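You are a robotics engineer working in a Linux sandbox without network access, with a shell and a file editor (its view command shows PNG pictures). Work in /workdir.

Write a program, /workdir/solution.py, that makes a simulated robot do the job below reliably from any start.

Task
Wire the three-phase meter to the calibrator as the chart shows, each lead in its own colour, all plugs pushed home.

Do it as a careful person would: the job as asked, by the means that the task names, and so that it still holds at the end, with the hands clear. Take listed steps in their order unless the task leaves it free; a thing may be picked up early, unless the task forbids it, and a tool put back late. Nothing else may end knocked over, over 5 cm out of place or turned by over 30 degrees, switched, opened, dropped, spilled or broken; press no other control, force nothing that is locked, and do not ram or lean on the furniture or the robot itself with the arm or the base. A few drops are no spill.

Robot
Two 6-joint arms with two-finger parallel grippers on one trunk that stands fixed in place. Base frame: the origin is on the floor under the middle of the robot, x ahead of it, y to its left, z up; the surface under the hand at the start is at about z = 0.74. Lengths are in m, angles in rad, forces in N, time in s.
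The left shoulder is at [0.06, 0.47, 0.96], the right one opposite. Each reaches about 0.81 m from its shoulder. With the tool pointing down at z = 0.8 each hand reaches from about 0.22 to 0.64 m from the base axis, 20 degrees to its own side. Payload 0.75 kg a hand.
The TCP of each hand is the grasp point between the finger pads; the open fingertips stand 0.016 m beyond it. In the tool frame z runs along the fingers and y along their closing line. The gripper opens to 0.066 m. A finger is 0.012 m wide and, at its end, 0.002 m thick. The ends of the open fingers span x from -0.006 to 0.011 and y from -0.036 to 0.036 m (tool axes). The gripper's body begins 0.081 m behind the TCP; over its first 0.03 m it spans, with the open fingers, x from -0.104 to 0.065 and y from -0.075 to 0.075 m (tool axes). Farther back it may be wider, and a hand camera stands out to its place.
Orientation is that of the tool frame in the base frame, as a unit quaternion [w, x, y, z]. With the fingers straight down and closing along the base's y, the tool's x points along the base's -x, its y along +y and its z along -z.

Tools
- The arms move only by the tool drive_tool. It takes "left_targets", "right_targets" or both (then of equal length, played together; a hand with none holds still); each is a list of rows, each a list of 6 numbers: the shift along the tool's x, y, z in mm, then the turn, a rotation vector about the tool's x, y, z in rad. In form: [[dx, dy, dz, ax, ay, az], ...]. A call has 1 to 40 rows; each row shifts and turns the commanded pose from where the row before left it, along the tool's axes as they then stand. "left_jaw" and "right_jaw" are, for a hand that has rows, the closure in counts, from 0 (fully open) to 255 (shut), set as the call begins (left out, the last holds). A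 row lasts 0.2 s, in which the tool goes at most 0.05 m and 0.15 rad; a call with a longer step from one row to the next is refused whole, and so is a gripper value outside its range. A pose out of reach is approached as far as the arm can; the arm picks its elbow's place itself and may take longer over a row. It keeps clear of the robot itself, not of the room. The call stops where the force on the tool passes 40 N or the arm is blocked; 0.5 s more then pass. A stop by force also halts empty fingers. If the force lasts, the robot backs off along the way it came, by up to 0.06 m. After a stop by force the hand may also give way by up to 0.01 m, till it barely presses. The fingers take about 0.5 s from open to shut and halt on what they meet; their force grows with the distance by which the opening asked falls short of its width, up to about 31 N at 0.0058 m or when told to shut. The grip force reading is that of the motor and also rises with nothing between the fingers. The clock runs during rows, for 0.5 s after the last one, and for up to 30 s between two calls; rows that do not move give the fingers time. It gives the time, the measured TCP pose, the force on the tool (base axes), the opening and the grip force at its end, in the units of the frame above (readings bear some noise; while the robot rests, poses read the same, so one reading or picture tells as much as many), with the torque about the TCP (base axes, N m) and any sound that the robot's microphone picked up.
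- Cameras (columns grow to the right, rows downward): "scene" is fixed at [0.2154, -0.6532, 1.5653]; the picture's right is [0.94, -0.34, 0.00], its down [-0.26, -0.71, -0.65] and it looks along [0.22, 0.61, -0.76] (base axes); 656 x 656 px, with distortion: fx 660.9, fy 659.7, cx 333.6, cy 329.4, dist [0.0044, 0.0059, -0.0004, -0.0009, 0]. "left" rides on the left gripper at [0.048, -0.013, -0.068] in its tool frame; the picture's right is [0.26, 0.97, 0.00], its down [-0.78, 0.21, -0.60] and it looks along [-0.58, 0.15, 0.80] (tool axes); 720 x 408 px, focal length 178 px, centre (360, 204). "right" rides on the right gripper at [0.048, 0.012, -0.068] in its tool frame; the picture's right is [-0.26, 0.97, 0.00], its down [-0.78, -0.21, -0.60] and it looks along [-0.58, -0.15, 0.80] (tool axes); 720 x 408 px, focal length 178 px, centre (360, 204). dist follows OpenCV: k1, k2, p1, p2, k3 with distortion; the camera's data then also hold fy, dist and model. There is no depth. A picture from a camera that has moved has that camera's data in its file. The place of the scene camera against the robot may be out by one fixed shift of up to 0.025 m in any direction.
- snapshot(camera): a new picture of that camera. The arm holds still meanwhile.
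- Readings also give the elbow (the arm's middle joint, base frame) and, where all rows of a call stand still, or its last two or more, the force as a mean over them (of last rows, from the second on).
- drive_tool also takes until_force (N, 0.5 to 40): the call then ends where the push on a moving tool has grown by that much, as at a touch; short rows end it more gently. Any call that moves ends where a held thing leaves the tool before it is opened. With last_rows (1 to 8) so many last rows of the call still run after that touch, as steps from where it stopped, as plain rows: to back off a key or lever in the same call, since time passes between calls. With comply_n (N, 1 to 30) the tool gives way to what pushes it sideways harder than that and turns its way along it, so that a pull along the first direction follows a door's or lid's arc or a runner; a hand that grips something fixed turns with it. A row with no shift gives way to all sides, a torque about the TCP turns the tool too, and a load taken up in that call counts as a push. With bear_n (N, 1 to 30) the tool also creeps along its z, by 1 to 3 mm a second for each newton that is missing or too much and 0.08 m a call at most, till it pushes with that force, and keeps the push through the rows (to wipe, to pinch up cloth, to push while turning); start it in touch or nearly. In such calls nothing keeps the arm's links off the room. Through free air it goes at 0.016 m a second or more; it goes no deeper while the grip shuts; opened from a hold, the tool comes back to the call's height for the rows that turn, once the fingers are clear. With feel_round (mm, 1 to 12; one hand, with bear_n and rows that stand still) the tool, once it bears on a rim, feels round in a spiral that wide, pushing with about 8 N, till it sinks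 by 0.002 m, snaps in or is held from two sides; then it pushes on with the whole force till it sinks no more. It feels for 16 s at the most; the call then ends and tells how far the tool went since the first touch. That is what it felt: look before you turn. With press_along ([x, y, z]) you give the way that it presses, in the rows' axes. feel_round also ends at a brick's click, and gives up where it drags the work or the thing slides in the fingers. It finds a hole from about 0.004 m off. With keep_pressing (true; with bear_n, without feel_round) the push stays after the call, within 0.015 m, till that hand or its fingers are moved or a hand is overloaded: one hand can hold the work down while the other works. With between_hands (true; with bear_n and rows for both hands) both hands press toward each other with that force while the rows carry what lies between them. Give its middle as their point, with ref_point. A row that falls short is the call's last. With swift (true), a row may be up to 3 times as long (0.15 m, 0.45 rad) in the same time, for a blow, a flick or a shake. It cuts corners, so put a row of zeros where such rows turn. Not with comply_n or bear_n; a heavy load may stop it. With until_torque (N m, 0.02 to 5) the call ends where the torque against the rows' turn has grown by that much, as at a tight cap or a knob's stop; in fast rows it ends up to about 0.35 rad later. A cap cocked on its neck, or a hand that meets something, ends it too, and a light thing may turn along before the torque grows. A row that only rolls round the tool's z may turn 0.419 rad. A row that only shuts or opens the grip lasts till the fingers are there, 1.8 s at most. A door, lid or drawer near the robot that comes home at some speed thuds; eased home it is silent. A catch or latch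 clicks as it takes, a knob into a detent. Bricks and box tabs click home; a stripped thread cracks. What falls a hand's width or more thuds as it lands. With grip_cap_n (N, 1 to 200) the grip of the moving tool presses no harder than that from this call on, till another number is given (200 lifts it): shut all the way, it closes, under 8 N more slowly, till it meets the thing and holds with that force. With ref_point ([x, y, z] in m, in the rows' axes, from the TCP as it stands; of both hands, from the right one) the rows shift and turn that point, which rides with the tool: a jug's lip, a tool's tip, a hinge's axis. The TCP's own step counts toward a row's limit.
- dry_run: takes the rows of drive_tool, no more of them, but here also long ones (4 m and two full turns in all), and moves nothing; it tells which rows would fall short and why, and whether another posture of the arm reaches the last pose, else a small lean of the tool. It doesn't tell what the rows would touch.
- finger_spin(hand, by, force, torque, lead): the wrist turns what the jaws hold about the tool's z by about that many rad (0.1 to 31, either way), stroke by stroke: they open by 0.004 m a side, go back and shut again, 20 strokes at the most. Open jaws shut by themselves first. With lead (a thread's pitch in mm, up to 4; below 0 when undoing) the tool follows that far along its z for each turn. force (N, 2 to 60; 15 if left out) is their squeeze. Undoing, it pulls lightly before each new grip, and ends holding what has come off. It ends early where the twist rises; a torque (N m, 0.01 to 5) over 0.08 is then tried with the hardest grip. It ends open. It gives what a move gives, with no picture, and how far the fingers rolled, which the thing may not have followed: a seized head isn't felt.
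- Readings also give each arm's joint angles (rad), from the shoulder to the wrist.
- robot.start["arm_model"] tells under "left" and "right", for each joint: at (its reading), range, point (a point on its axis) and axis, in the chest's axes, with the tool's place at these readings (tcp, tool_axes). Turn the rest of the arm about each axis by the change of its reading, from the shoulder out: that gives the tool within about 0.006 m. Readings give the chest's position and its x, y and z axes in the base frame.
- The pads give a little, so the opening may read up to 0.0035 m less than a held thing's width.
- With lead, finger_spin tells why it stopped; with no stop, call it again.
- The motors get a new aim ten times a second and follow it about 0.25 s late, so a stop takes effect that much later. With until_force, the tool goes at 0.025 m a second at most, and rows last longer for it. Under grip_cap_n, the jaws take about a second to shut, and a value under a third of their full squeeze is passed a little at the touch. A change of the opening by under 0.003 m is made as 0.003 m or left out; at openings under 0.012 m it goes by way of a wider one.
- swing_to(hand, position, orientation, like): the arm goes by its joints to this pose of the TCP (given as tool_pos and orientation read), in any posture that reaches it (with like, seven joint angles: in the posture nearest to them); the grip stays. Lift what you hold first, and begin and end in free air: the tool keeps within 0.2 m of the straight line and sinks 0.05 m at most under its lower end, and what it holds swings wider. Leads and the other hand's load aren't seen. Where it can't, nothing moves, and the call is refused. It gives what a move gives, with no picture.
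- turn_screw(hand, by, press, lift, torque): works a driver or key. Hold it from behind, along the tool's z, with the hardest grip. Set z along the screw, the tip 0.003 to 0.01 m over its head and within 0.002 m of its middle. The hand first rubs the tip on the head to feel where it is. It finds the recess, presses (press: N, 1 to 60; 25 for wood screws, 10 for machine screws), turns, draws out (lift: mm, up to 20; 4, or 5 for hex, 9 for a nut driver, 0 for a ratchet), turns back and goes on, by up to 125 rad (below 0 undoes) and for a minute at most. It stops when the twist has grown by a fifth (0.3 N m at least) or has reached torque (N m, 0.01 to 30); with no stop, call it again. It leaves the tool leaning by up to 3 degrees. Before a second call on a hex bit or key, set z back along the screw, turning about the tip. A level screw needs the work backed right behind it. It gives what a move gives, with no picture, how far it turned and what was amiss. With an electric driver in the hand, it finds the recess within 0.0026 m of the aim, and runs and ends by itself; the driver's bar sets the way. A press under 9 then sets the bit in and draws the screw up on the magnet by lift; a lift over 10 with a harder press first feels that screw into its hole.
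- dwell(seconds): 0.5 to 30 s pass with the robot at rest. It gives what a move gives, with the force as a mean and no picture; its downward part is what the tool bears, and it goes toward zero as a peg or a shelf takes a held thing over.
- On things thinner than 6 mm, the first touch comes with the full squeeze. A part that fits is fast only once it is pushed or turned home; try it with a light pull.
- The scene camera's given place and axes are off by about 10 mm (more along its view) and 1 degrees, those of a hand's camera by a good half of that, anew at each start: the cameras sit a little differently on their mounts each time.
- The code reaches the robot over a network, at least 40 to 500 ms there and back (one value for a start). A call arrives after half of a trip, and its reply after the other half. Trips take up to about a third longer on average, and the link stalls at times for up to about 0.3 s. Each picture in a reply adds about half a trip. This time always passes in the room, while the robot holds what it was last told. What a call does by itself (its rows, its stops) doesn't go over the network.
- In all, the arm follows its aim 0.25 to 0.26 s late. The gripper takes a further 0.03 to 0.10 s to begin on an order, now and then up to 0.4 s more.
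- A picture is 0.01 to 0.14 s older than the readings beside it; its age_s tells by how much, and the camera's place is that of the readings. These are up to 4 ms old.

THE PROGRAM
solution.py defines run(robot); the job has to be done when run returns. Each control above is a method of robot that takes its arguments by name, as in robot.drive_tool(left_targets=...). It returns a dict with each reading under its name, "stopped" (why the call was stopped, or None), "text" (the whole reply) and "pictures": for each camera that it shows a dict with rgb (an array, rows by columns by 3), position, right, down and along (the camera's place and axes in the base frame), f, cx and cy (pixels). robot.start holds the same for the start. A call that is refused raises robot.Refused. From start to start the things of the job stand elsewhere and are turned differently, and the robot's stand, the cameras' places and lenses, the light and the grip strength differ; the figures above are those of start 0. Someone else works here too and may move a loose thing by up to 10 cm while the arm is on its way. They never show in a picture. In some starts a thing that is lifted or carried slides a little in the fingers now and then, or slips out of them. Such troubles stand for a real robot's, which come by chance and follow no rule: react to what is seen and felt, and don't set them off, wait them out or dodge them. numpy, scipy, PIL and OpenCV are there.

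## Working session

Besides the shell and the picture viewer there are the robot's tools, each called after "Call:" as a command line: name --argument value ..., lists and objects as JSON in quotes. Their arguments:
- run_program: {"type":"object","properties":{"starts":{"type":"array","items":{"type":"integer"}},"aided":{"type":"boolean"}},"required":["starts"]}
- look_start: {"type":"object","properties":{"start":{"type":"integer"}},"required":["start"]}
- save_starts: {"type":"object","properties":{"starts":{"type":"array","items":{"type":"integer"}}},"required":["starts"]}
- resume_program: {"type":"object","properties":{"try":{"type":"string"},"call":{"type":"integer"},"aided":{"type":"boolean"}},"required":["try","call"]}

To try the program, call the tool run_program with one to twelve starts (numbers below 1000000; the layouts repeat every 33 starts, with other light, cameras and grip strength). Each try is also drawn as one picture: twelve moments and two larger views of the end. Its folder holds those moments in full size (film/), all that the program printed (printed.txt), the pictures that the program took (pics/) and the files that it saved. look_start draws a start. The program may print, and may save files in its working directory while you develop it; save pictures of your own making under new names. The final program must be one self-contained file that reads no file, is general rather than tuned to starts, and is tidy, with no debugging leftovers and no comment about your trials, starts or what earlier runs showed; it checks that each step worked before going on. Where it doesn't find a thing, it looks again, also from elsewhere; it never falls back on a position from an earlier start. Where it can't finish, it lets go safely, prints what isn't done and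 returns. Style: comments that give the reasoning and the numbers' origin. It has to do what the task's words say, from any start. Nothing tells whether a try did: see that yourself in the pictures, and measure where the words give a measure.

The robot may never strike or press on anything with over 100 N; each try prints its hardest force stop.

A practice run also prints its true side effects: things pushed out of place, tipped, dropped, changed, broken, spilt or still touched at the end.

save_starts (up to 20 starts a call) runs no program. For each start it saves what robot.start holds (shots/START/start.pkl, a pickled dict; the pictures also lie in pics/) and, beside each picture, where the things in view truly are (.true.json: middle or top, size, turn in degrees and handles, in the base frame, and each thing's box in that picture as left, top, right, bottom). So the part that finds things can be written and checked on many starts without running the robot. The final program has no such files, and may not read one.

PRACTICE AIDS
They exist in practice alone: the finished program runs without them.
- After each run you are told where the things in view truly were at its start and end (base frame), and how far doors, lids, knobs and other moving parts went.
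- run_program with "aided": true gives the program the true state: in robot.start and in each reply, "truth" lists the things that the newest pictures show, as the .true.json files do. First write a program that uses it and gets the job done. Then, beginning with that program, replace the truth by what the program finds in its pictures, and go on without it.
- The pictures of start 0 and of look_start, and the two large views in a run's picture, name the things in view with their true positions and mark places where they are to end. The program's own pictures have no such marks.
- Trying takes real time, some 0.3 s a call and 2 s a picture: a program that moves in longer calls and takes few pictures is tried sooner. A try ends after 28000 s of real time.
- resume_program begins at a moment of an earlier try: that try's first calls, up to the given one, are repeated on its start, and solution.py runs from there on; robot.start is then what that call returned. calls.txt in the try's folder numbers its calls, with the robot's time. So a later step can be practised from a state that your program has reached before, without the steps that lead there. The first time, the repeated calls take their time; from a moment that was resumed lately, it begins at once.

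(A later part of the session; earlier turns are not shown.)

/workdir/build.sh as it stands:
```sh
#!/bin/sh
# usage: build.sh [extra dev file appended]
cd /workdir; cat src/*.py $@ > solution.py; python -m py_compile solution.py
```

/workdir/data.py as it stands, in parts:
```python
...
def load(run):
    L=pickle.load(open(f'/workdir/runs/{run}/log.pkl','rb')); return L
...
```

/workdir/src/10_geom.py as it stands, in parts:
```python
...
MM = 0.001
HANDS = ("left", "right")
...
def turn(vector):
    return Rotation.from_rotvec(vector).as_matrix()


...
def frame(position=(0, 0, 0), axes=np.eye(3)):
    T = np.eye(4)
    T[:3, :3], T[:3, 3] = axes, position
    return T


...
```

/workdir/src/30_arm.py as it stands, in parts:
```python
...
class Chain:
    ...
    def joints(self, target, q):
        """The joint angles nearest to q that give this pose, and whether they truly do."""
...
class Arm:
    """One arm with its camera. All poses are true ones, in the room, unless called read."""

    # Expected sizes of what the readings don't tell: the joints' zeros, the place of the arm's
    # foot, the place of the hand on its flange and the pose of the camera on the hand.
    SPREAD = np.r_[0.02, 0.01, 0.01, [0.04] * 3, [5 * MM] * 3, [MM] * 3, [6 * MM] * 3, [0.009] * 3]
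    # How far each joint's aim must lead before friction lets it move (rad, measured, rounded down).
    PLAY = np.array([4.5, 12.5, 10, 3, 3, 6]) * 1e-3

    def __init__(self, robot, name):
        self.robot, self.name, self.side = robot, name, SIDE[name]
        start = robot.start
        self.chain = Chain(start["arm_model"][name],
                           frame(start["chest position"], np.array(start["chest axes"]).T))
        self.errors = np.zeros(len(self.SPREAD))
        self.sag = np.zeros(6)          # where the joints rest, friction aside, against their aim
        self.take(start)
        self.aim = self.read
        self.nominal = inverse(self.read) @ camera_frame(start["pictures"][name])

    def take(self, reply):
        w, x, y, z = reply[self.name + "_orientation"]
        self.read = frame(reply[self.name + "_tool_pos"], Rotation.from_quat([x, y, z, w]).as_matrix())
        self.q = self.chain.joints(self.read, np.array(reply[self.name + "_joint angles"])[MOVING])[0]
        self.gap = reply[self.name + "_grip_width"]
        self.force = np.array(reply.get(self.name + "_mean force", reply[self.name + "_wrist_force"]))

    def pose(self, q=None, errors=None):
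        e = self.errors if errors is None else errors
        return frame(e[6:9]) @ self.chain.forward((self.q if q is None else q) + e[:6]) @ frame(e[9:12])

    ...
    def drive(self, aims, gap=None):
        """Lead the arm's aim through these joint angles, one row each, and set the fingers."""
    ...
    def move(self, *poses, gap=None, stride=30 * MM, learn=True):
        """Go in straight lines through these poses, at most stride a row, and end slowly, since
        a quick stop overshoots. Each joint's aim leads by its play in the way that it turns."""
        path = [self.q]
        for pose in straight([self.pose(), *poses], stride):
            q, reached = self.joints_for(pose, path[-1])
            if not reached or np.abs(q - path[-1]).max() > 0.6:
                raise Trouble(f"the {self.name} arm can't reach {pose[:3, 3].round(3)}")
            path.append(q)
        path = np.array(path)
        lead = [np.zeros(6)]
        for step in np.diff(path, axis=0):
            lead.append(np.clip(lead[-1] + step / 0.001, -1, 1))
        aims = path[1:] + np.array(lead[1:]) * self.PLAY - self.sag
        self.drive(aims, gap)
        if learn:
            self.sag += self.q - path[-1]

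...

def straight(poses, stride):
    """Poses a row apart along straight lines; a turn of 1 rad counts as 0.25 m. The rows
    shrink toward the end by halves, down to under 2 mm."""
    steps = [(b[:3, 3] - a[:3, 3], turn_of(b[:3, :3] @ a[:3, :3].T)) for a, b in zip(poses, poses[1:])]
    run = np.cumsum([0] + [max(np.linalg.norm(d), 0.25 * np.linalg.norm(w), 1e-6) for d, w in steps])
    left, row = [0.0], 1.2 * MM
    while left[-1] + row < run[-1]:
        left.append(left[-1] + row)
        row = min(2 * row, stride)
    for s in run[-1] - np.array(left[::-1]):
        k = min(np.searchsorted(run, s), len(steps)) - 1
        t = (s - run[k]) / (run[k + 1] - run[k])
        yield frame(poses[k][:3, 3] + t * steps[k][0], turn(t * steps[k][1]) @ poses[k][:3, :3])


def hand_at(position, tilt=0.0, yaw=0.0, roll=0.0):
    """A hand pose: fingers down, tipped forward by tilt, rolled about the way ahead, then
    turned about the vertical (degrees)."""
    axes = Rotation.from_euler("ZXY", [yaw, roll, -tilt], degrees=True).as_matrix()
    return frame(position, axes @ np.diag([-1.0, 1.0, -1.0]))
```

```bash
cd /workdir && head -42 runs/011_start3/log.txt
```

```text
far [-2.1 -2.6 -4. ] [-0.1  0.6  5.  10.6 -2.6 -5.3]
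    [ 1.  -0.9  0.2] [-1.7 -0.5 -0.8] [ 1.7 -0.2  1.5] [  1.3   3.2  -3.6  13.6   2.9 -11.4]
    [-2.5  0.7 -0.4] [ 0.9 -1.1 -0.3] [-0.5  1.4  0.7] [ 1.6 -2.3  4.6 15.1  1.6 -1.7]
    [ 1.2 -1.4 -0.7] [-1.1  1.  -0.6] [ 1.9 -0.5  1.1] [ 0.8  2.3 -0.8 12.5 -2.1 -0.1]
    [-1.5  1.6 -1.6] [ 0.8 -0.5  0.9] [-0.9  1.  -1.1] [-2.   2.   6.  16.5 -3.8 -7.1]
    [ 1.6 -0.3  1.4] [-1.7  0.3 -0.9] [-0.6 -1.6  0.5] [ 1.9  0.7  5.2 14.4 -2.4 -6.1]
  glide [-0.4 -1.4  0.6]
  glide [0.6 0.4 0.2]
  glide [ 0.5  0.6 -0.7]
  glide [-0.1 -0.8 -0.1]
  down [ 0.2  0.4 -0.4]
  down [ 0.1 -0.1  1.5]
  down [-0.4  1.2 -0.7]
far [-0.4  0.7 -3.4] [-1.5  6.4  1.5  1.5  5.8 -2.9]
    [-1.  -1.7 -0.6] [-0.3  0.3 -0.5] [ 0.5 -1.9  4.6] [  1.8   6.6 -10.6   6.4  13.1  -4.3]
    [ 1.7  1.9 -0.9] [ 1.   0.9 -0.1] [-0.1  0.1 -2.5] [-4.8  5.3  4.8  4.7 -4.3 -1.7]
    [-3.  -1.6 -1.8] [ 1.6 -2.2  4.5] [-0.9  1.4 -2.9] [ 1.5  8.6 -0.9  3.1  0.2 -4. ]
    [ 2.1  2.4 -1.4] [-0.2 -1.2  2.4] [-0.9  0.6 -1.5] [-1.4  7.   3.4  1.4 -1.1 -1.5]
    [1.7 0.6 4.1] [-1.1  0.7 -2.6] [ 1.7 -2.2  5.3] [ -3.1   6.6 -19.3   2.8  20.2  -4.2]
  glide [-3.  -1.5 -3.3]
  glide [1.6 0.9 0.3]
  glide [-1.  -1.2 -0.5]
  glide [-1.1  1.1  0.1]
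  down [ 1.6 -1.1 -0.2]
  down [-2.5  1.3 -5.1]
  down [ 2.7 -2.1  5.2]
far [-1.6 -0.4 -2.8] [ -7.2   5.5  14.4  27.   -5.8 -15.6]
    [1.9 0.1 2.8] [-0.4 -0.5 -1.4] [0.7 0.3 1.4] [ -8.    5.3   5.3  29.6  -0.7 -16.5]
    [-0.8 -0.6  0.1] [ 0.3 -0.9 -0.2] [-1.1 -0.6 -0.8] [ -2.1   6.8   3.8  25.2   8.1 -16.2]
    [ 0.6 -2.4  0.8] [-0.7  1.6 -1.5] [1.1 2.  0.8] [ -7.2   6.5   4.5  36.1   2.4 -26.8]
    [2.  0.9 0.9] [-2.6 -0.2 -0.5] [ 1.6 -2.3  0.4] [ -2.9   6.9   2.2  31.4   0.4 -15.3]
    [-1.   1.2  0.1] [-0.3 -0.8  0.7] [ 0.1 -0.3 -0.6] [ -2.4   3.4   7.2  29.4  -0.8 -19.4]
  glide [ 0.3 -0.7 -0.4]
  glide [0.3 0.  0.1]
  glide [0.6 0.7 0.5]
  glide [-1.4 -1.  -0.7]
  down [-1.1  1.6 -1.7]
  down [-0.3  0.6 -0.3]
  down [ 1.6 -0.8  2.1]
far [-1.8  0.  -5. ] [ 0.2  5.7  0.6  7.   2.1 -3.3]
    [1.1 0.1 1.2] [-0.5 -0.6 -0.1] [ 0.1  1.4 -0.5] [ 1.5  8.3 -6.3  5.4  7.9 -2. ]
    [-0.  -1.3 -0.3] [0.3 0.7 0.2] [-0.7 -1.  -0.9] [ 1.3  7.3 -0.  -3.8  5.   7.5]
```

```bash
cd /workdir && cat > tmp/p_hyst.py <<'E'

def run(robot):
    np.set_printoptions(formatter={'float':lambda v:f'{v:6.1f}'},linewidth=200)
    out=open('log.txt','w')
    arms={h:Arm(robot,h) for h in HANDS}
    a=arms['left']; a.move(hand_at([0.33,0.33,1.02],10))
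    a=arms['right']
    a.move(hand_at([0.44,-0.08,0.88],20))
    q0=a.q_aim.copy()
    def to(d,n=1,tag=''):
        q=q0+np.array(d)/1000; s=a.q_aim
        a.drive([s+(q-s)*(k+1)/n for k in range(n)])
        print(tag,(q-q0)*1000,'->',(a.q-q0)*1000,'F',a.force,file=out)
    for j in (1,2,0,4):
        e=np.eye(6)[j]; print('joint',j,file=out)
        for v in (20,40,45,50,45,40,35,30,25,20,15,10,15,20,25,30,35,40,45):
            to(e*v,2)
        for v,n in ((20,1),(45,1),(20,4),(45,4),(20,1),(0,4)):
            to(e*v,n,f'n{n}')
E
./build.sh tmp/p_hyst.py
```

```text
(no output)
```

Call:
run_program --starts '[3]'

```text
start 3: the program ran to its end; ended at 123 s after 102 calls; force stops 0; side effects: none; picture: runs/012_start3/film.png
truly, at the start (base frame, m): red lead middle [0.434, 0.191, 0.751]; red plug middle [0.559, 0.205, 0.754], turned -90.0 degrees; red plug middle [0.559, 0.177, 0.754], turned -90.0 degrees; yellow lead middle [0.434, -0.375, 0.751]; yellow plug middle [0.559, -0.361, 0.754], turned -90.0 degrees; yellow plug middle [0.559, -0.389, 0.754], turned -90.0 degrees; blue lead middle [0.434, 0.247, 0.751]; blue plug middle [0.559, 0.261, 0.754], turned -90.0 degrees; blue plug middle [0.559, 0.233, 0.754], turned -90.0 degrees; black lead middle [0.434, -0.487, 0.751]; black plug middle [0.559, -0.473, 0.754], turned -90.0 degrees; black plug middle [0.559, -0.501, 0.754], turned -90.0 degrees; green lead middle [0.434, 0.135, 0.751]; green plug middle [0.559, 0.149, 0.754], turned -90.0 degrees; green plug middle [0.559, 0.121, 0.754], turned -90.0 degrees; white lead middle [0.434, -0.431, 0.751]
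truly, at the end (base frame, m): red lead middle [0.434, 0.191, 0.751]; red plug middle [0.559, 0.205, 0.754], turned -90.0 degrees; red plug middle [0.559, 0.177, 0.754], turned -90.0 degrees; yellow lead middle [0.434, -0.375, 0.751]; yellow plug middle [0.559, -0.361, 0.754], turned -90.0 degrees; yellow plug middle [0.559, -0.389, 0.754], turned -90.0 degrees; blue lead middle [0.434, 0.247, 0.751]; blue plug middle [0.559, 0.261, 0.754], turned -90.0 degrees; blue plug middle [0.559, 0.233, 0.754], turned -90.0 degrees; black lead middle [0.434, -0.487, 0.751]; black plug middle [0.559, -0.473, 0.754], turned -90.0 degrees; black plug middle [0.559, -0.501, 0.754], turned -90.0 degrees; green lead middle [0.434, 0.135, 0.751]; green plug middle [0.559, 0.149, 0.754], turned -90.0 degrees; green plug middle [0.559, 0.121, 0.754], turned -90.0 degrees; white lead middle [0.434, -0.431, 0.751]
```

```bash
cd /workdir && cut -c1-140 runs/012_start3/log.txt | sed 's/   0.0/./g'
```

```text
joint 1
 [.   20.0 . . . .] -> [  -4.6   17.4   -1.5   -2.6    7.3   -1.6] F [  -0.9   -2.3    0.5]
 [.   40.0 . . . .] -> [  -3.5   39.3   -2.3   -6.2    6.2    4.3] F [  -1.4   -1.6    0.6]
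 [.   45.0 . . . .] -> [  -4.6   40.0   -1.0   -3.8    0.1   -0.8] F [  -1.1   -0.8    1.6]
 [.   50.0 . . . .] -> [  -3.7   47.9   -2.9   -5.7    8.0    0.7] F [  -1.7   -1.8    1.0]
 [.   45.0 . . . .] -> [  -3.8   47.3   -4.0   -4.8   12.8    3.2] F [  -1.1   -3.3   -0.6]
 [.   40.0 . . . .] -> [  -3.2   47.7   -5.1   -6.3    8.0    3.2] F [  -0.7   -2.0    0.1]
 [.   35.0 . . . .] -> [  -3.0   47.6   -4.7   -4.1    4.3    2.9] F [   1.5    2.2   -0.2]
 [.   30.0 . . . .] -> [  -3.0   47.8   -5.1   -1.9    5.2   -0.4] F [   0.5    0.5 .]
 [.   25.0 . . . .] -> [  -3.1   47.4   -5.4   -3.9    5.1    2.4] F [   1.2    1.2   -0.5]
 [.   20.0 . . . .] -> [  -2.7   46.8   -5.3   -5.0    7.5    2.9] F [   0.8    2.0   -0.8]
 [.   15.0 . . . .] -> [  -3.4   39.2   -3.4   -1.1    4.9    0.1] F [   2.2    1.7   -0.2]
 [.   10.0 . . . .] -> [  -2.7   39.5   -7.0   -1.9    9.5   -2.1] F [   1.0    0.9   -1.4]
 [.   15.0 . . . .] -> [  -3.1   38.4   -6.0   -1.5    5.1   -2.1] F [   0.8    1.6   -0.7]
 [.   20.0 . . . .] -> [  -3.4   37.9   -5.3   -0.7    3.6    1.6] F [   0.7    0.7   -0.3]
 [.   25.0 . . . .] -> [  -3.2   37.4   -5.1   -0.7    4.0    1.7] F [   1.6    0.7    0.8]
 [.   30.0 . . . .] -> [  -2.3   38.8   -7.8   -3.9   10.3    0.9] F [  -0.7   -0.9    0.1]
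 [.   35.0 . . . .] -> [  -1.9   38.3   -4.2   -6.4    2.5    6.2] F [   0.5    0.6    0.5]
 [.   40.0 . . . .] -> [  -1.8   38.2   -1.1   -4.0    2.9    3.5] F [  -0.3   -1.7    1.0]
 [.   45.0 . . . .] -> [  -1.7   40.4   -1.2   -3.6    3.7    3.6] F [   0.2 .    1.2]
n1 [.   20.0 . . . .] -> [  -1.8   39.7   -0.0   -5.7    2.3    4.7] F [   1.8    1.5   -0.4]
n1 [.   45.0 . . . .] -> [  -2.0   40.5    1.1   -3.7    1.4    4.0] F [  -0.8   -1.9    0.5]
n4 [.   20.0 . . . .] -> [  -1.6   41.2   -0.2   -3.9    6.5    3.6] F [   0.4   -0.6   -0.7]
n4 [.   45.0 . . . .] -> [  -1.1   42.6   -0.5   -3.3    8.4    3.7] F [  -2.8   -3.7   -0.1]
n1 [.   20.0 . . . .] -> [  -1.7   42.3   -1.2   -1.8    7.1    0.4] F [   0.9    1.1   -1.0]
n4 [. . . . . .] -> [  -1.6   27.1   -3.2   -1.0    7.0    1.8] F [   0.9    0.3   -2.1]
joint 2
 [. .   20.0 . . .] -> [  -0.6   22.9    7.8   -5.8    5.6    4.2] F [   2.8    3.1   -1.1]
 [. .   40.0 . . .] -> [  -1.3   22.7   20.9   -2.7    9.6    3.2] F [   1.9    3.9   -0.4]
 [. .   45.0 . . .] -> [  -1.1   20.8   32.6   -2.9    5.4    3.5] F [   1.9    3.0   -0.3]
 [. .   50.0 . . .] -> [  -0.2   21.7   38.1   -5.6    5.5    4.5] F [   2.5    4.0   -0.6]
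 [. .   45.0 . . .] -> [  -0.7   21.3   39.3   -4.8    7.3    3.5] F [   1.0    1.7   -1.0]
 [. .   40.0 . . .] -> [  -0.7   20.8   36.0   -2.7    5.0    4.3] F [   1.2    1.8   -1.0]
 [. .   35.0 . . .] -> [  -0.6   21.0   34.7   -3.4    7.3    0.2] F [  -0.7   -1.3   -1.0]
 [. .   30.0 . . .] -> [  -1.4   20.1   33.7   -3.8    6.1   -0.5] F [.   -1.2   -2.2]
 [. .   25.0 . . .] -> [  -0.9   18.5   26.0   -3.6    5.5    0.8] F [  -0.5   -1.3   -0.5]
 [. .   20.0 . . .] -> [  -0.7   19.6   20.2   -3.6    7.7    2.0] F [   0.1    0.3   -1.7]
 [. .   15.0 . . .] -> [  -1.4   19.5   14.5   -1.3    6.7   -0.4] F [.   -0.5   -0.6]
 [. .   10.0 . . .] -> [  -0.8   19.0    9.3   -1.1    9.6   -1.2] F [  -1.0   -1.1   -2.0]
 [. .   15.0 . . .] -> [  -0.9   17.4   11.8   -2.7   -1.0    1.1] F [   1.6    2.0   -0.2]
 [. .   20.0 . . .] -> [  -1.4   17.6   10.9   -0.9    5.2    0.9] F [   2.9    1.9   -1.1]
 [. .   25.0 . . .] -> [  -1.3   16.9   12.5   -0.9    4.0   -0.7] F [   1.4    2.7   -0.9]
 [. .   30.0 . . .] -> [  -0.9   18.3   16.8   -1.4    5.6   -1.7] F [   2.4    3.0   -1.0]
 [. .   35.0 . . .] -> [  -0.4   17.2   22.3   -4.6    9.4    0.4] F [   1.5    1.7   -1.5]
 [. .   40.0 . . .] -> [  -0.8   16.9   35.5   -4.1    0.5    1.0] F [   1.6    2.0   -0.2]
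 [. .   45.0 . . .] -> [  -0.8   16.7   37.3   -3.6    1.7    0.7] F [   2.7    3.9 .]
n1 [. .   20.0 . . .] -> [  -0.9   15.1   18.8   -1.5   11.8    1.4] F [  -1.6    0.3   -1.4]
n1 [. .   45.0 . . .] -> [  -1.5   15.6   31.9    0.7    7.5    0.3] F [   2.1    2.5   -1.3]
n4 [. .   20.0 . . .] -> [  -0.5   16.0   16.1   -2.0   10.9    1.9] F [   0.4   -0.3   -0.3]
n4 [. .   45.0 . . .] -> [  -1.1   14.6   34.5   -1.7    5.1    2.4] F [   1.9    2.6    0.7]
n1 [. .   20.0 . . .] -> [  -0.8   16.1   19.5   -0.6    8.5    1.8] F [  -1.1   -1.9   -0.7]
n4 [. . . . . .] -> [  -0.8   14.5   -6.7    0.7   12.7   -1.3] F [  -1.6   -2.3   -0.5]
joint 0
 [  20.0 . . . . .] -> [  15.7   15.4   -8.6   -5.8    7.2    4.7] F [   0.3    1.5   -0.4]
 [  40.0 . . . . .] -> [  34.8   13.9   -5.8   -5.5    5.4    3.8] F [   0.8    0.3   -0.5]
 [  45.0 . . . . .] -> [  39.6   13.8   -6.2   -3.8    7.6    3.4] F [  -0.1    1.4   -1.3]
 [  50.0 . . . . .] -> [  46.4   13.7   -6.2   -6.5    7.9    5.2] F [   1.5    0.6   -0.5]
 [  45.0 . . . . .] -> [  46.1   13.9   -7.0   -4.3    9.3    3.6] F [  -0.4   -0.3   -0.9]
 [  40.0 . . . . .] -> [  43.9   13.7   -7.7   -4.6    6.8    1.9] F [   0.3    1.8   -0.4]
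 [  35.0 . . . . .] -> [  39.6   12.9   -6.2   -4.4    5.5    1.8] F [   0.8    0.8   -1.2]
 [  30.0 . . . . .] -> [  34.9   14.3   -7.6   -5.0    6.4    1.3] F [   1.5    0.3   -0.2]
 [  25.0 . . . . .] -> [  29.5   12.9   -5.8   -4.6    5.3    2.0] F [   1.0    1.5   -0.8]
 [  20.0 . . . . .] -> [  24.0   13.2   -6.7   -5.0    6.5    0.5] F [   2.2    2.4   -0.3]
 [  15.0 . . . . .] -> [  21.6   12.5   -4.7   -5.2    5.2    2.6] F [   0.4    1.6   -0.4]
 [  10.0 . . . . .] -> [  15.3   12.4   -4.3   -2.5    4.6   -0.7] F [   0.6    1.4    0.4]
 [  15.0 . . . . .] -> [  15.6   13.1   -5.5   -3.7    7.2    1.7] F [   1.6    1.6   -0.3]
 [  20.0 . . . . .] -> [  15.3   11.8   -4.1   -3.0    9.9    2.7] F [   0.3    1.5    0.1]
 [  25.0 . . . . .] -> [  19.1   12.3   -4.8   -5.1    5.3    4.1] F [   0.5    1.1   -0.4]
 [  30.0 . . . . .] -> [  22.3   11.9   -3.6   -4.5    3.5    5.3] F [   0.5    0.1   -0.3]
 [  35.0 . . . . .] -> [  27.9   11.4   -3.2   -2.7    5.1    1.8] F [   0.6    0.8    0.1]
 [  40.0 . . . . .] -> [  34.3   11.1   -3.0   -3.5    6.5    4.2] F [  -0.2 .   -0.9]
 [  45.0 . . . . .] -> [  38.5   10.7   -1.6   -3.9    5.9    2.7] F [   0.2   -0.1   -0.6]
n1 [  20.0 . . . . .] -> [  21.6   11.2   -3.9   -4.0    8.1   -0.5] F [  -0.4 .   -1.1]
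n1 [  45.0 . . . . .] -> [  39.1   10.4   -2.9   -2.2    5.2   -1.6] F [   1.7    1.8   -0.9]
n4 [  20.0 . . . . .] -> [  20.4   10.5   -2.6   -2.7    1.3    0.9] F [   0.6    2.2   -0.5]
n4 [  45.0 . . . . .] -> [  38.1    9.5   -1.1   -3.3    1.7    0.6] F [   1.3    2.3   -0.1]
n1 [  20.0 . . . . .] -> [  22.3    9.5   -0.9   -1.0    1.9   -0.0] F [   0.9    0.5 .]
n4 [. . . . . .] -> [   1.7   11.1   -4.0   -2.2    5.4   -0.5] F [   0.5    1.6   -0.3]
joint 4
 [. . . .   20.0 .] -> [   1.7   10.0   -2.5   -2.6   26.0    0.7] F [  -1.1   -0.6   -0.6]
 [. . . .   40.0 .] -> [   1.9    9.2   -1.9   -2.3   50.3    3.0] F [  -0.9   -1.9   -0.8]
 [. . . .   45.0 .] -> [   0.8   10.0   -3.9    0.3   47.6    1.0] F [   0.5    1.2    0.5]
 [. . . .   50.0 .] -> [   1.9   10.0   -3.2   -4.5   54.2    3.3] F [  -0.8   -0.3   -0.6]
 [. . . .   45.0 .] -> [   1.8   10.1   -3.7   -4.4   54.5    3.0] F [  -0.7   -0.7   -0.7]
 [. . . .   40.0 .] -> [   1.4    8.8   -1.6   -0.8   44.2    2.8] F [   0.7    1.5    0.3]
 [. . . .   35.0 .] -> [   1.5    9.0   -2.0   -0.9   44.6    4.9] F [  -0.1   -0.6   -0.2]
 [. . . .   30.0 .] -> [   1.1    8.2   -1.8   -2.1   34.6    2.4] F [   2.3    2.3   -0.3]
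 [. . . .   25.0 .] -> [   0.8    9.0   -3.3 .   36.2    0.8] F [  -0.7    0.8   -0.7]
 [. . . .   20.0 .] -> [   1.2    9.8   -1.9   -6.8   23.8    4.4] F [   1.2    0.5   -1.2]
 [. . . .   15.0 .] -> [   0.6    8.2    0.4   -4.8   23.9    3.0] F [  -1.7   -2.0    0.6]
 [. . . .   10.0 .] -> [   0.2    8.4   -1.1    0.9   21.0    0.3] F [  -0.2   -0.9   -0.1]
 [. . . .   15.0 .] -> [   0.7    6.6    2.5   -2.4   15.6    3.4] F [   2.1    0.8    0.1]
 [. . . .   20.0 .] -> [   1.0    9.0   -1.0   -4.8   24.6    3.2] F [  -0.3 .    0.3]
 [. . . .   25.0 .] -> [   0.7    9.0   -0.9   -4.7   24.5    2.9] F [   0.6    1.0    0.2]
 [. . . .   30.0 .] -> [   0.9    7.3    1.0   -6.3   30.4    3.0] F [   1.1    0.9   -0.3]
 [. . . .   35.0 .] -> [   0.7    8.0    0.9   -0.7   41.7   -1.4] F [  -1.8   -1.4   -0.7]
 [. . . .   40.0 .] -> [  -0.1    7.5    0.9    1.8   38.5   -2.9] F [   1.7    1.5    0.6]
 [. . . .   45.0 .] -> [   0.5    7.4    1.0   -3.5   50.5    2.3] F [   0.2   -2.0   -1.0]
n1 [. . . .   20.0 .] -> [   0.3    7.5   -0.9   -2.9   31.4    2.5] F [  -0.9   -0.8   -0.4]
n1 [. . . .   45.0 .] -> [  -0.7    7.5   -1.3   -1.8   46.0    0.7] F [   0.1   -0.8    1.2]
n4 [. . . .   20.0 .] -> [   0.5    8.3   -3.0   -3.5   30.0    2.9] F [   0.1   -0.3    0.3]
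n4 [. . . .   45.0 .] -> [   0.1    7.9    0.2   -4.1   43.1    1.2] F [   1.5    1.4    0.5]
n1 [. . . .   20.0 .] -> [.    7.1    1.3   -4.0   26.9    3.7] F [   1.1    0.7 .]
n4 [. . . . . .] -> [   0.3    7.6    0.8   -5.6    4.6    1.9] F [   0.3   -1.2   -1.6]
```

```bash
cd /workdir && cat > tmp/p_hyst.py <<'E'

def run(robot):
    np.set_printoptions(formatter={'float':lambda v:f'{v:6.1f}'},linewidth=200)
    out=open('log.txt','w')
    arms={h:Arm(robot,h) for h in HANDS}
    a=arms['left']; a.move(hand_at([0.33,0.33,1.02],10))
    a=arms['right']
    a.move(hand_at([0.44,-0.08,0.88],20))
    q0=a.q_aim.copy(); T0=a.aim.copy()
    def to(d,w=(0,0,0),tag=''):
        T=frame(T0[:3,3]+np.array(d)/1000,turn(np.array(w)/1000)@T0[:3,:3]); q=a.chain.joints(T,q0)[0]
        a.drive([q]); print(np.array(d,float),np.array(w,float),'aim',(q-q0)*1000,'->',(a.q-q0)*1000,(a.read-T0)[:3,3]*1000,file=out)
    for k in range(8): to([0.001*(k+1),0,0])
    for k in range(16): to([0.2*(k+1),0,0])
    for k in range(12): to([3.2,0.25*(k+1),0])
    for k in range(12): to([3.2,3,0],[0,0.7*(k+1),0])
E
./build.sh tmp/p_hyst.py
```

```text
(no output)
```

Call:
run_program --starts '[3]'

```text
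start 3: the program ran to its end; ended at 52 s after 50 calls; force stops 0; side effects: none; picture: runs/013_start3/film.png
truly, at the start (base frame, m): red lead middle [0.434, 0.191, 0.751]; red plug middle [0.559, 0.205, 0.754], turned -90.0 degrees; red plug middle [0.559, 0.177, 0.754], turned -90.0 degrees; yellow lead middle [0.434, -0.375, 0.751]; yellow plug middle [0.559, -0.361, 0.754], turned -90.0 degrees; yellow plug middle [0.559, -0.389, 0.754], turned -90.0 degrees; blue lead middle [0.434, 0.247, 0.751]; blue plug middle [0.559, 0.261, 0.754], turned -90.0 degrees; blue plug middle [0.559, 0.233, 0.754], turned -90.0 degrees; black lead middle [0.434, -0.487, 0.751]; black plug middle [0.559, -0.473, 0.754], turned -90.0 degrees; black plug middle [0.559, -0.501, 0.754], turned -90.0 degrees; green lead middle [0.434, 0.135, 0.751]; green plug middle [0.559, 0.149, 0.754], turned -90.0 degrees; green plug middle [0.559, 0.121, 0.754], turned -90.0 degrees; white lead middle [0.434, -0.431, 0.751]
truly, at the end (base frame, m): red lead middle [0.434, 0.191, 0.751]; red plug middle [0.559, 0.205, 0.754], turned -90.0 degrees; red plug middle [0.559, 0.177, 0.754], turned -90.0 degrees; yellow lead middle [0.434, -0.375, 0.751]; yellow plug middle [0.559, -0.361, 0.754], turned -90.0 degrees; yellow plug middle [0.559, -0.389, 0.754], turned -90.0 degrees; blue lead middle [0.434, 0.247, 0.751]; blue plug middle [0.559, 0.261, 0.754], turned -90.0 degrees; blue plug middle [0.559, 0.233, 0.754], turned -90.0 degrees; black lead middle [0.434, -0.487, 0.751]; black plug middle [0.559, -0.473, 0.754], turned -90.0 degrees; black plug middle [0.559, -0.501, 0.754], turned -90.0 degrees; green lead middle [0.434, 0.135, 0.751]; green plug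 middle [0.559, 0.149, 0.754], turned -90.0 degrees; green plug middle [0.559, 0.121, 0.754], turned -90.0 degrees; white lead middle [0.434, -0.431, 0.751]
```

```bash
cd /workdir && cut -c1-200 runs/013_start3/log.txt | sed 's/  */ /g'
```

```text
[ 0.0 0.0 0.0] [ 0.0 0.0 0.0] aim [ 0.0 0.0 0.0 0.0 0.0 0.0] -> [ -5.1 0.8 -3.1 1.6 15.3 -9.9] [ 0.9 -3.8 0.0]
[ 0.0 0.0 0.0] [ 0.0 0.0 0.0] aim [ 0.0 0.0 0.0 0.0 0.0 0.0] -> [ -5.1 1.3 -4.1 1.9 15.4 -12.1] [ 1.0 -3.6 0.0]
[ 0.0 0.0 0.0] [ 0.0 0.0 0.0] aim [ 0.0 0.0 0.0 0.0 0.0 0.0] -> [ -4.7 0.0 -2.1 0.5 12.7 -6.5] [ 1.0 -3.5 0.2]
[ 0.0 0.0 0.0] [ 0.0 0.0 0.0] aim [ 0.0 0.0 0.0 0.0 0.0 0.0] -> [ -4.5 0.4 -3.2 0.5 13.4 -6.5] [ 1.0 -3.3 0.3]
[ 0.0 0.0 0.0] [ 0.0 0.0 0.0] aim [ 0.0 0.0 0.0 0.0 0.0 0.0] -> [ -4.5 0.9 -4.0 0.6 13.7 -6.6] [ 1.1 -3.2 0.3]
[ 0.0 0.0 0.0] [ 0.0 0.0 0.0] aim [ 0.0 0.0 0.0 0.0 0.0 0.0] -> [ -4.3 1.4 -5.0 0.6 14.2 -6.5] [ 1.1 -3.0 0.3]
[ 0.0 0.0 0.0] [ 0.0 0.0 0.0] aim [ 0.0 0.0 0.0 0.0 0.0 0.0] -> [ -3.9 2.2 -6.4 0.7 14.9 -6.4] [ 1.1 -2.7 0.3]
[ 0.0 0.0 0.0] [ 0.0 0.0 0.0] aim [ 0.0 0.0 0.0 0.0 0.0 0.0] -> [ -4.4 1.7 -5.4 1.9 12.6 -7.0] [ 1.2 -2.6 0.3]
[ 0.2 0.0 0.0] [ 0.0 0.0 0.0] aim [ -0.3 0.4 -0.8 0.1 0.2 -0.5] -> [ -4.2 2.2 -6.3 1.9 13.1 -6.9] [ 1.2 -2.4 0.3]
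[ 0.4 0.0 0.0] [ 0.0 0.0 0.0] aim [ -0.6 0.8 -1.5 0.3 0.4 -0.9] -> [ -4.0 2.6 -6.7 1.9 13.1 -6.8] [ 1.2 -2.3 0.2]
[ 0.6 0.0 0.0] [ 0.0 0.0 0.0] aim [ -0.9 1.3 -2.3 0.4 0.7 -1.4] -> [ -3.6 2.3 -5.6 -0.1 11.3 -7.1] [ 1.3 -2.2 0.2]
[ 0.8 0.0 0.0] [ 0.0 0.0 0.0] aim [ -1.3 1.7 -3.0 0.5 0.9 -1.8] -> [ -2.9 2.9 -7.4 -0.0 12.6 -6.8] [ 1.2 -1.8 0.4]
[ 1.0 0.0 0.0] [ 0.0 0.0 0.0] aim [ -1.6 2.1 -3.8 0.7 1.1 -2.3] -> [ -2.8 3.6 -8.7 0.1 13.2 -6.9] [ 1.3 -1.6 0.4]
[ 1.2 0.0 0.0] [ 0.0 0.0 0.0] aim [ -1.9 2.5 -4.5 0.8 1.3 -2.7] -> [ -3.2 2.7 -7.2 1.0 11.0 -5.3] [ 1.3 -1.6 0.4]
[ 1.4 0.0 0.0] [ 0.0 0.0 0.0] aim [ -2.2 2.9 -5.3 0.9 1.6 -3.2] -> [ -3.3 3.2 -8.0 1.1 11.4 -5.5] [ 1.4 -1.5 0.4]
[ 1.6 0.0 0.0] [ 0.0 0.0 0.0] aim [ -2.5 3.4 -6.0 1.0 1.8 -3.6] -> [ -3.2 3.5 -8.5 1.1 11.6 -5.4] [ 1.4 -1.4 0.4]
[ 1.8 0.0 0.0] [ 0.0 0.0 0.0] aim [ -2.8 3.8 -6.8 1.2 2.0 -4.1] -> [ -3.2 4.0 -9.4 1.2 11.9 -5.6] [ 1.5 -1.3 0.4]
[ 2.0 0.0 0.0] [ 0.0 0.0 0.0] aim [ -3.1 4.2 -7.5 1.3 2.2 -4.5] -> [ -3.2 4.0 -9.4 1.2 11.9 -5.6] [ 1.5 -1.3 0.4]
[ 2.2 0.0 0.0] [ 0.0 0.0 0.0] aim [ -3.4 4.6 -8.3 1.4 2.4 -5.0] -> [ -3.5 4.3 -8.9 1.1 11.1 -5.6] [ 1.6 -1.4 0.1]
[ 2.4 0.0 0.0] [ 0.0 0.0 0.0] aim [ -3.7 5.1 -9.1 1.6 2.7 -5.4] -> [ -3.0 7.2 -10.5 -0.3 11.4 -6.4] [ 1.7 -1.2 -0.9]
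[ 2.6 0.0 0.0] [ 0.0 0.0 0.0] aim [ -4.1 5.5 -9.8 1.7 2.9 -5.9] -> [ -3.5 6.5 -9.6 1.0 9.4 -7.1] [ 1.8 -1.1 -0.8]
[ 2.8 0.0 0.0] [ 0.0 0.0 0.0] aim [ -4.4 5.9 -10.6 1.8 3.2 -6.3] -> [ -3.4 7.2 -10.8 0.9 10.2 -5.2] [ 1.9 -1.0 -0.8]
[ 3.0 0.0 0.0] [ 0.0 0.0 0.0] aim [ -4.7 6.3 -11.4 2.0 3.4 -6.8] -> [ -3.5 7.5 -11.8 1.0 10.8 -5.5] [ 2.0 -0.9 -0.7]
[ 3.2 0.0 0.0] [ 0.0 0.0 0.0] aim [ -5.0 6.8 -12.1 2.1 3.6 -7.2] -> [ -3.8 7.8 -12.7 1.2 11.3 -6.0] [ 2.2 -0.9 -0.6]
[ 3.2 0.2 0.0] [ 0.0 0.0 0.0] aim [ -4.7 7.4 -13.3 2.1 4.2 -7.1] -> [ -3.3 10.9 -18.9 -0.3 13.3 -5.7] [ 3.0 0.0 -0.3]
[ 3.2 0.5 0.0] [ 0.0 0.0 0.0] aim [ -4.4 8.1 -14.5 2.2 4.8 -7.0] -> [ -3.4 11.4 -19.7 -0.2 13.7 -5.8] [ 3.1 0.1 -0.3]
[ 3.2 0.8 0.0] [ 0.0 0.0 0.0] aim [ -4.1 8.8 -15.7 2.2 5.4 -6.8] -> [ -3.5 11.5 -20.2 -0.1 14.0 -6.1] [ 3.2 0.1 -0.2]
[ 3.2 1.0 0.0] [ 0.0 0.0 0.0] aim [ -3.7 9.4 -16.9 2.3 6.0 -6.7] -> [ -3.2 13.8 -24.7 -1.1 18.2 -4.3] [ 3.5 0.3 -0.1]
[ 3.2 1.2 0.0] [ 0.0 0.0 0.0] aim [ -3.4 10.1 -18.1 2.3 6.6 -6.6] -> [ -3.3 13.6 -24.1 -1.2 17.7 -4.2] [ 3.5 0.2 -0.2]
[ 3.2 1.5 0.0] [ 0.0 0.0 0.0] aim [ -3.1 10.8 -19.3 2.3 7.2 -6.5] -> [ -3.2 13.8 -24.7 -1.1 18.2 -4.3] [ 3.5 0.3 -0.1]
[ 3.2 1.8 0.0] [ 0.0 0.0 0.0] aim [ -2.8 11.5 -20.5 2.4 7.8 -6.3] -> [ -3.2 14.3 -25.6 -1.1 18.5 -4.4] [ 3.6 0.4 -0.1]
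[ 3.2 2.0 0.0] [ 0.0 0.0 0.0] aim [ -2.5 12.1 -21.7 2.4 8.4 -6.2] -> [ -3.1 14.5 -26.1 -1.0 18.8 -4.4] [ 3.6 0.5 -0.1]
[ 3.2 2.2 0.0] [ 0.0 0.0 0.0] aim [ -2.2 12.8 -22.9 2.5 9.0 -6.1] -> [ -3.1 15.0 -26.9 -1.0 19.1 -4.6] [ 3.7 0.6 -0.1]
[ 3.2 2.5 0.0] [ 0.0 0.0 0.0] aim [ -1.9 13.5 -24.2 2.5 9.6 -6.0] -> [ -3.1 15.0 -26.9 -1.0 19.1 -4.6] [ 3.7 0.6 -0.1]
[ 3.2 2.8 0.0] [ 0.0 0.0 0.0] aim [ -1.6 14.1 -25.4 2.5 10.2 -5.8] -> [ -3.1 15.5 -27.8 -0.9 19.5 -4.7] [ 3.8 0.7 -0.1]
[ 3.2 3.0 0.0] [ 0.0 0.0 0.0] aim [ -1.3 14.8 -26.6 2.6 10.8 -5.7] -> [ -3.4 16.1 -28.5 -0.8 19.5 -5.1] [ 4.0 0.7 -0.2]
[ 3.2 3.0 0.0] [ 0.0 0.7 0.0] aim [ -1.5 15.0 -27.1 3.4 11.4 -6.4] -> [ -3.4 16.1 -28.5 -0.8 19.5 -5.1] [ 4.0 0.7 -0.2]
[ 3.2 3.0 0.0] [ 0.0 1.4 0.0] aim [ -1.7 15.3 -27.7 4.2 12.0 -7.1] -> [ -4.2 15.7 -28.2 1.4 20.4 -7.0] [ 3.9 0.4 -0.2]
[ 3.2 3.0 0.0] [ 0.0 2.1 0.0] aim [ -1.9 15.5 -28.3 5.0 12.6 -7.9] -> [ -4.3 16.0 -29.2 1.5 21.0 -7.3] [ 4.0 0.5 -0.1]
[ 3.2 3.0 0.0] [ 0.0 2.8 0.0] aim [ -2.1 15.7 -28.8 5.8 13.3 -8.6] -> [ -3.4 15.8 -28.7 -0.7 20.0 -5.3] [ 4.0 0.7 0.0]
[ 3.2 3.0 0.0] [ 0.0 3.5 0.0] aim [ -2.3 15.9 -29.4 6.7 13.9 -9.3] -> [ -3.5 16.3 -29.6 -0.6 20.3 -5.5] [ 4.1 0.8 0.0]
[ 3.2 3.0 0.0] [ 0.0 4.2 0.0] aim [ -2.5 16.2 -30.0 7.5 14.5 -10.0] -> [ -3.5 16.7 -30.6 -0.5 20.9 -5.7] [ 4.2 0.9 0.1]
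[ 3.2 3.0 0.0] [ 0.0 4.9 0.0] aim [ -2.7 16.4 -30.6 8.3 15.1 -10.7] -> [ -3.5 16.7 -30.6 -0.5 20.9 -5.7] [ 4.2 0.9 0.1]
[ 3.2 3.0 0.0] [ 0.0 5.6 0.0] aim [ -2.9 16.6 -31.1 9.1 15.8 -11.4] -> [ -3.4 16.9 -31.1 -0.5 21.2 -5.7] [ 4.2 1.0 0.1]
[ 3.2 3.0 0.0] [ 0.0 6.3 0.0] aim [ -3.1 16.8 -31.7 9.9 16.4 -12.1] -> [ -3.5 17.3 -31.3 -0.5 21.0 -5.8] [ 4.3 1.0 0.0]
[ 3.2 3.0 0.0] [ 0.0 7.0 0.0] aim [ -3.3 17.0 -32.3 10.7 17.0 -12.8] -> [ -3.4 17.1 -31.0 -0.5 20.9 -5.6] [ 4.2 1.0 0.0]
[ 3.2 3.0 0.0] [ 0.0 7.7 0.0] aim [ -3.5 17.3 -32.8 11.5 17.7 -13.5] -> [ -3.4 17.1 -31.0 -0.5 20.9 -5.6] [ 4.2 1.0 0.0]
[ 3.2 3.0 0.0] [ 0.0 8.4 0.0] aim [ -3.7 17.5 -33.4 12.3 18.3 -14.2] -> [ -3.4 17.2 -30.8 -0.6 20.7 -5.5] [ 4.2 1.0 -0.1]
```

```bash
cd /workdir && python - <<'E'
s=open('src/30_arm.py').read()
s=s.replace("PLAY = np.array([4.5, 12.5, 10, 3, 3, 6]) * 1e-3","PLAY = np.array([4.5, 12, 6, 2, 2, 4]) * 1e-3\n    GAIN, LAST, FLIP = 0.6, 2.5 * MM, 0.002")
s=s.replace("""        lead = [np.zeros(6)]
        for step in np.diff(path, axis=0):
            lead.append(np.clip(lead[-1] + step / 0.001, -1, 1))
        aims = path[1:] + np.array(lead[1:]) * self.PLAY - self.sag
""","""        aims = []
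        for before, q in zip(path, path[1:]):
            self.lead = np.clip(self.lead + (q - before) / self.FLIP, -1, 1)
            aims.append(q + self.lead * self.PLAY - self.sag)
""")
s=s.replace("self.sag += self.q - path[-1]","self.sag += self.GAIN * (self.q - path[-1])")
s=s.replace("        self.take(start)\n","        self.lead = np.zeros(6)\n        self.take(start)\n")
s=s.replace("straight([self.pose(), *poses], stride)","straight([self.pose(), *poses], stride, self.LAST)")
s=s.replace("def straight(poses, stride):","def straight(poses, stride, last):").replace("left, row = [0.0], 1.2 * MM","left, row = [0.0], last")
open('src/30_arm.py','w').write(s)
E
cat > tmp/p_move.py <<'E'

def run(robot):
    np.set_printoptions(precision=1,suppress=True,linewidth=200)
    rng=np.random.default_rng(int(robot.start['left_tool_pos'][1]*1e4)); out=open('log.txt','w')
    arms={h:Arm(robot,h) for h in HANDS}
    for a in arms.values(): a.move(hand_at([0.33,0.33*a.side,1.02],10))
    E=[]
    for a in arms.values():
        def err(T): return (a.pose()-T)[:3,3]*1000
        for v,(g,last,flip) in enumerate(((0.6,2.5*MM,0.002),(0.6,5*MM,0.002),(0.35,2.5*MM,0.004),(0.6,1.2*MM,0.004))):
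            a.GAIN,a.LAST,a.FLIP=g,last,flip
            for y in (0.02,0.10,0.22):
                c=np.array([0.49,(y+rng.uniform(-.01,.01))*a.side,0.83])
                a.move(hand_at([0.42,0.2*a.side,0.9],20),hand_at(c+[-0.03,0,0.03],20),hand_at(c+[-0.02,0,0.0],20))
                for k in range(1,6):
                    T=hand_at(c+[0.004*k-0.02,0,0],20); a.move(T,stride=5*MM); E.append((v,'glide',k,y,err(T)))
            for c in ([0.55,0.40*a.side,0.83],[0.38,0.0,0.80]):
                c=np.array(c)+rng.uniform(-.01,.01,3)
                a.move(hand_at(c+[-0.05,0,0.08],15),hand_at(c+[0,0,0.04],15))
                for k,d in enumerate((0.028,0.018,0.008,0)):
                    T=hand_at(c+[0,0,d],15); a.move(T,stride=5*MM); E.append((v,'down',k,c[0],err(T)))
                a.move(hand_at([0.42,c[1],0.9],15))
        a.move(hand_at([0.33,0.33*a.side,1.02],10))
    import pickle; pickle.dump(E,open('E.pkl','wb'))
E
./build.sh tmp/p_move.py
```

```text
(no output)
```

Call:
run_program --starts '[1,3,5]'

```text
start 1: the program ran to its end; ended at 433 s after 244 calls; force stops 0; side effects: none; picture: runs/014_start1/film.png
truly, at the start (base frame, m): red lead middle [0.434, 0.291, 0.751]; red plug middle [0.559, 0.305, 0.754], turned -90.0 degrees; red plug middle [0.559, 0.277, 0.754], turned -90.0 degrees; yellow lead middle [0.434, -0.275, 0.751]; yellow plug middle [0.559, -0.261, 0.754], turned -90.0 degrees; yellow plug middle [0.559, -0.289, 0.754], turned -90.0 degrees; blue lead middle [0.434, 0.347, 0.751]; blue plug middle [0.559, 0.361, 0.754], turned -90.0 degrees; blue plug middle [0.559, 0.333, 0.754], turned -90.0 degrees; black lead middle [0.434, -0.387, 0.751]; black plug middle [0.559, -0.373, 0.754], turned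 -90.0 degrees; black plug middle [0.559, -0.401, 0.754], turned -90.0 degrees; green lead middle [0.434, 0.235, 0.751]; green plug middle [0.559, 0.249, 0.754], turned -90.0 degrees; green plug middle [0.559, 0.221, 0.754], turned -90.0 degrees; white lead middle [0.434, -0.331, 0.751]
truly, at the end (base frame, m): red lead middle [0.434, 0.291, 0.751]; red plug middle [0.559, 0.305, 0.754], turned -90.0 degrees; red plug middle [0.559, 0.277, 0.754], turned -90.0 degrees; yellow lead middle [0.434, -0.275, 0.751]; yellow plug middle [0.559, -0.261, 0.754], turned -90.0 degrees; yellow plug middle [0.559, -0.289, 0.754], turned -90.0 degrees; blue lead middle [0.434, 0.347, 0.751]; blue plug middle [0.559, 0.361, 0.754], turned -90.0 degrees; blue plug middle [0.559, 0.333, 0.754], turned -90.0 degrees; black lead middle [0.434, -0.387, 0.751]; black plug middle [0.559, -0.373, 0.754], turned -90.0 degrees; black plug middle [0.559, -0.401, 0.754], turned -90.0 degrees; green lead middle [0.434, 0.235, 0.751]; green plug middle [0.559, 0.249, 0.754], turned -90.0 degrees; green plug middle [0.559, 0.221, 0.754], turned -90.0 degrees; white lead middle [0.434, -0.331, 0.751]

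start 3: the program ran to its end; ended at 424 s after 244 calls; force stops 0; side effects: none; picture: runs/014_start3/film.png
truly, at the start (base frame, m): red lead middle [0.434, 0.191, 0.751]; red plug middle [0.559, 0.205, 0.754], turned -90.0 degrees; red plug middle [0.559, 0.177, 0.754], turned -90.0 degrees; yellow lead middle [0.434, -0.375, 0.751]; yellow plug middle [0.559, -0.361, 0.754], turned -90.0 degrees; yellow plug middle [0.559, -0.389, 0.754], turned -90.0 degrees; blue lead middle [0.434, 0.247, 0.751]; blue plug middle [0.559, 0.261, 0.754], turned -90.0 degrees; blue plug middle [0.559, 0.233, 0.754], turned -90.0 degrees; black lead middle [0.434, -0.487, 0.751]; black plug middle [0.559, -0.473, 0.754], turned -90.0 degrees; black plug middle [0.559, -0.501, 0.754], turned -90.0 degrees; green lead middle [0.434, 0.135, 0.751]; green plug middle [0.559, 0.149, 0.754], turned -90.0 degrees; green plug middle [0.559, 0.121, 0.754], turned -90.0 degrees; white lead middle [0.434, -0.431, 0.751]
truly, at the end (base frame, m): red lead middle [0.434, 0.191, 0.751]; red plug middle [0.559, 0.205, 0.754], turned -90.0 degrees; red plug middle [0.559, 0.177, 0.754], turned -90.0 degrees; yellow lead middle [0.434, -0.375, 0.751]; yellow plug middle [0.559, -0.361, 0.754], turned -90.0 degrees; yellow plug middle [0.559, -0.389, 0.754], turned -90.0 degrees; blue lead middle [0.434, 0.247, 0.751]; blue plug middle [0.559, 0.261, 0.754], turned -90.0 degrees; blue plug middle [0.559, 0.233, 0.754], turned -90.0 degrees; black lead middle [0.434, -0.487, 0.751]; black plug middle [0.559, -0.473, 0.754], turned -90.0 degrees; black plug middle [0.559, -0.501, 0.754], turned -90.0 degrees; green lead middle [0.434, 0.135, 0.751]; green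 plug middle [0.559, 0.149, 0.754], turned -90.0 degrees; green plug middle [0.559, 0.121, 0.754], turned -90.0 degrees; white lead middle [0.434, -0.431, 0.751]

start 5: the program ran to its end; ended at 414 s after 244 calls; force stops 0; side effects: none; picture: runs/014_start5/film.png
truly, at the start (base frame, m): red lead middle [0.433, 0.341, 0.751]; red plug middle [0.559, 0.355, 0.754], turned -90.0 degrees; red plug middle [0.559, 0.327, 0.754], turned -90.0 degrees; yellow lead middle [0.434, -0.225, 0.751]; yellow plug middle [0.56, -0.211, 0.754], turned -90.0 degrees; yellow plug middle [0.56, -0.239, 0.754], turned -90.0 degrees; blue lead middle [0.433, 0.397, 0.751]; blue plug middle [0.559, 0.411, 0.754], turned -90.0 degrees; blue plug middle [0.559, 0.383, 0.754], turned -90.0 degrees; black lead middle [0.434, -0.337, 0.751]; black plug middle [0.56, -0.323, 0.754], turned -90.0 degrees; black plug middle [0.56, -0.351, 0.754], turned -90.0 degrees; green lead middle [0.433, 0.285, 0.751]; green plug middle [0.559, 0.299, 0.754], turned -90.0 degrees; green plug middle [0.559, 0.271, 0.754], turned -90.0 degrees; white lead middle [0.434, -0.281, 0.751]
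truly, at the end (base frame, m): red lead middle [0.433, 0.341, 0.751]; red plug middle [0.559, 0.355, 0.754], turned -90.0 degrees; red plug middle [0.559, 0.327, 0.754], turned -90.0 degrees; yellow lead middle [0.434, -0.225, 0.751]; yellow plug middle [0.56, -0.211, 0.754], turned -90.0 degrees; yellow plug middle [0.56, -0.239, 0.754], turned -90.0 degrees; blue lead middle [0.433, 0.397, 0.751]; blue plug middle [0.559, 0.411, 0.754], turned -90.0 degrees; blue plug middle [0.559, 0.383, 0.754], turned -90.0 degrees; black lead middle [0.434, -0.337, 0.751]; black plug middle [0.56, -0.323, 0.754], turned -90.0 degrees; black plug middle [0.56, -0.351, 0.754], turned -90.0 degrees; green lead middle [0.433, 0.285, 0.751]; green plug middle [0.559, 0.299, 0.754], turned -90.0 degrees; green plug middle [0.559, 0.271, 0.754], turned -90.0 degrees; white lead middle [0.434, -0.281, 0.751]
```

```bash
cd /workdir && cat > tmp/e.py <<'E'
import pickle,glob,sys,numpy as np
np.set_printoptions(precision=1,suppress=True,linewidth=200)
E=sum((pickle.load(open(f,'rb')) for f in glob.glob(f'runs/{sys.argv[1]}_*/E.pkl')),[])
for v in sorted({e[0] for e in E}):
    for kind in('glide','down'):
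        print(v,kind,*[ np.sqrt((np.array([e[4] for e in E if e[:3]==(v,kind,k)])**2).mean(0)) for k in sorted({e[2] for e in E if e[1]==kind})],'max',np.abs([e[4] for e in E if e[:2]==(v,kind) and e[2]>=3]).max(0))
E
python tmp/e.py 014
```

```text
0 glide [0.8 0.7 1.4] [0.9 0.8 1.5] [0.6 0.7 1.1] [0.5 0.6 0.7] [0.5 0.4 0.4] max [1.2 1.4 3.4]
0 down [1.9 0.6 1.2] [1.2 0.7 0.9] [0.5 0.8 0.5] [0.7 1.1 1.1] max [1.4 2.5 2.1]
1 glide [0.7 0.6 0.6] [0.4 0.4 0.7] [0.7 0.7 0.4] [0.4 0.6 0.6] [0.4 0.6 0.4] max [1.3 1.3 1. ]
1 down [1.6 0.8 1. ] [1.2 0.9 1. ] [0.8 1.2 1.2] [0.7 1.1 1. ] max [1.1 2.7 2.4]
2 glide [0.9 0.7 0.6] [0.9 0.6 0.7] [0.7 0.5 0.5] [0.6 0.6 0.4] [0.6 0.5 0.6] max [1.8 1.4 1.2]
2 down [2.7 1.1 1.6] [1.6 0.5 1.3] [1.1 0.5 1.2] [0.6 0.8 0.8] max [1.5 1.4 1.6]
3 glide [0.8 0.6 0.6] [0.7 0.5 0.6] [0.5 0.5 0.5] [0.5 0.5 0.5] [0.5 0.5 0.6] max [1.  1.2 1.4]
3 down [1.8 1.  1.4] [1.2 1.1 1.5] [0.8 0.6 0.9] [0.7 1.1 1. ] max [1.5 2.9 2.5]
```

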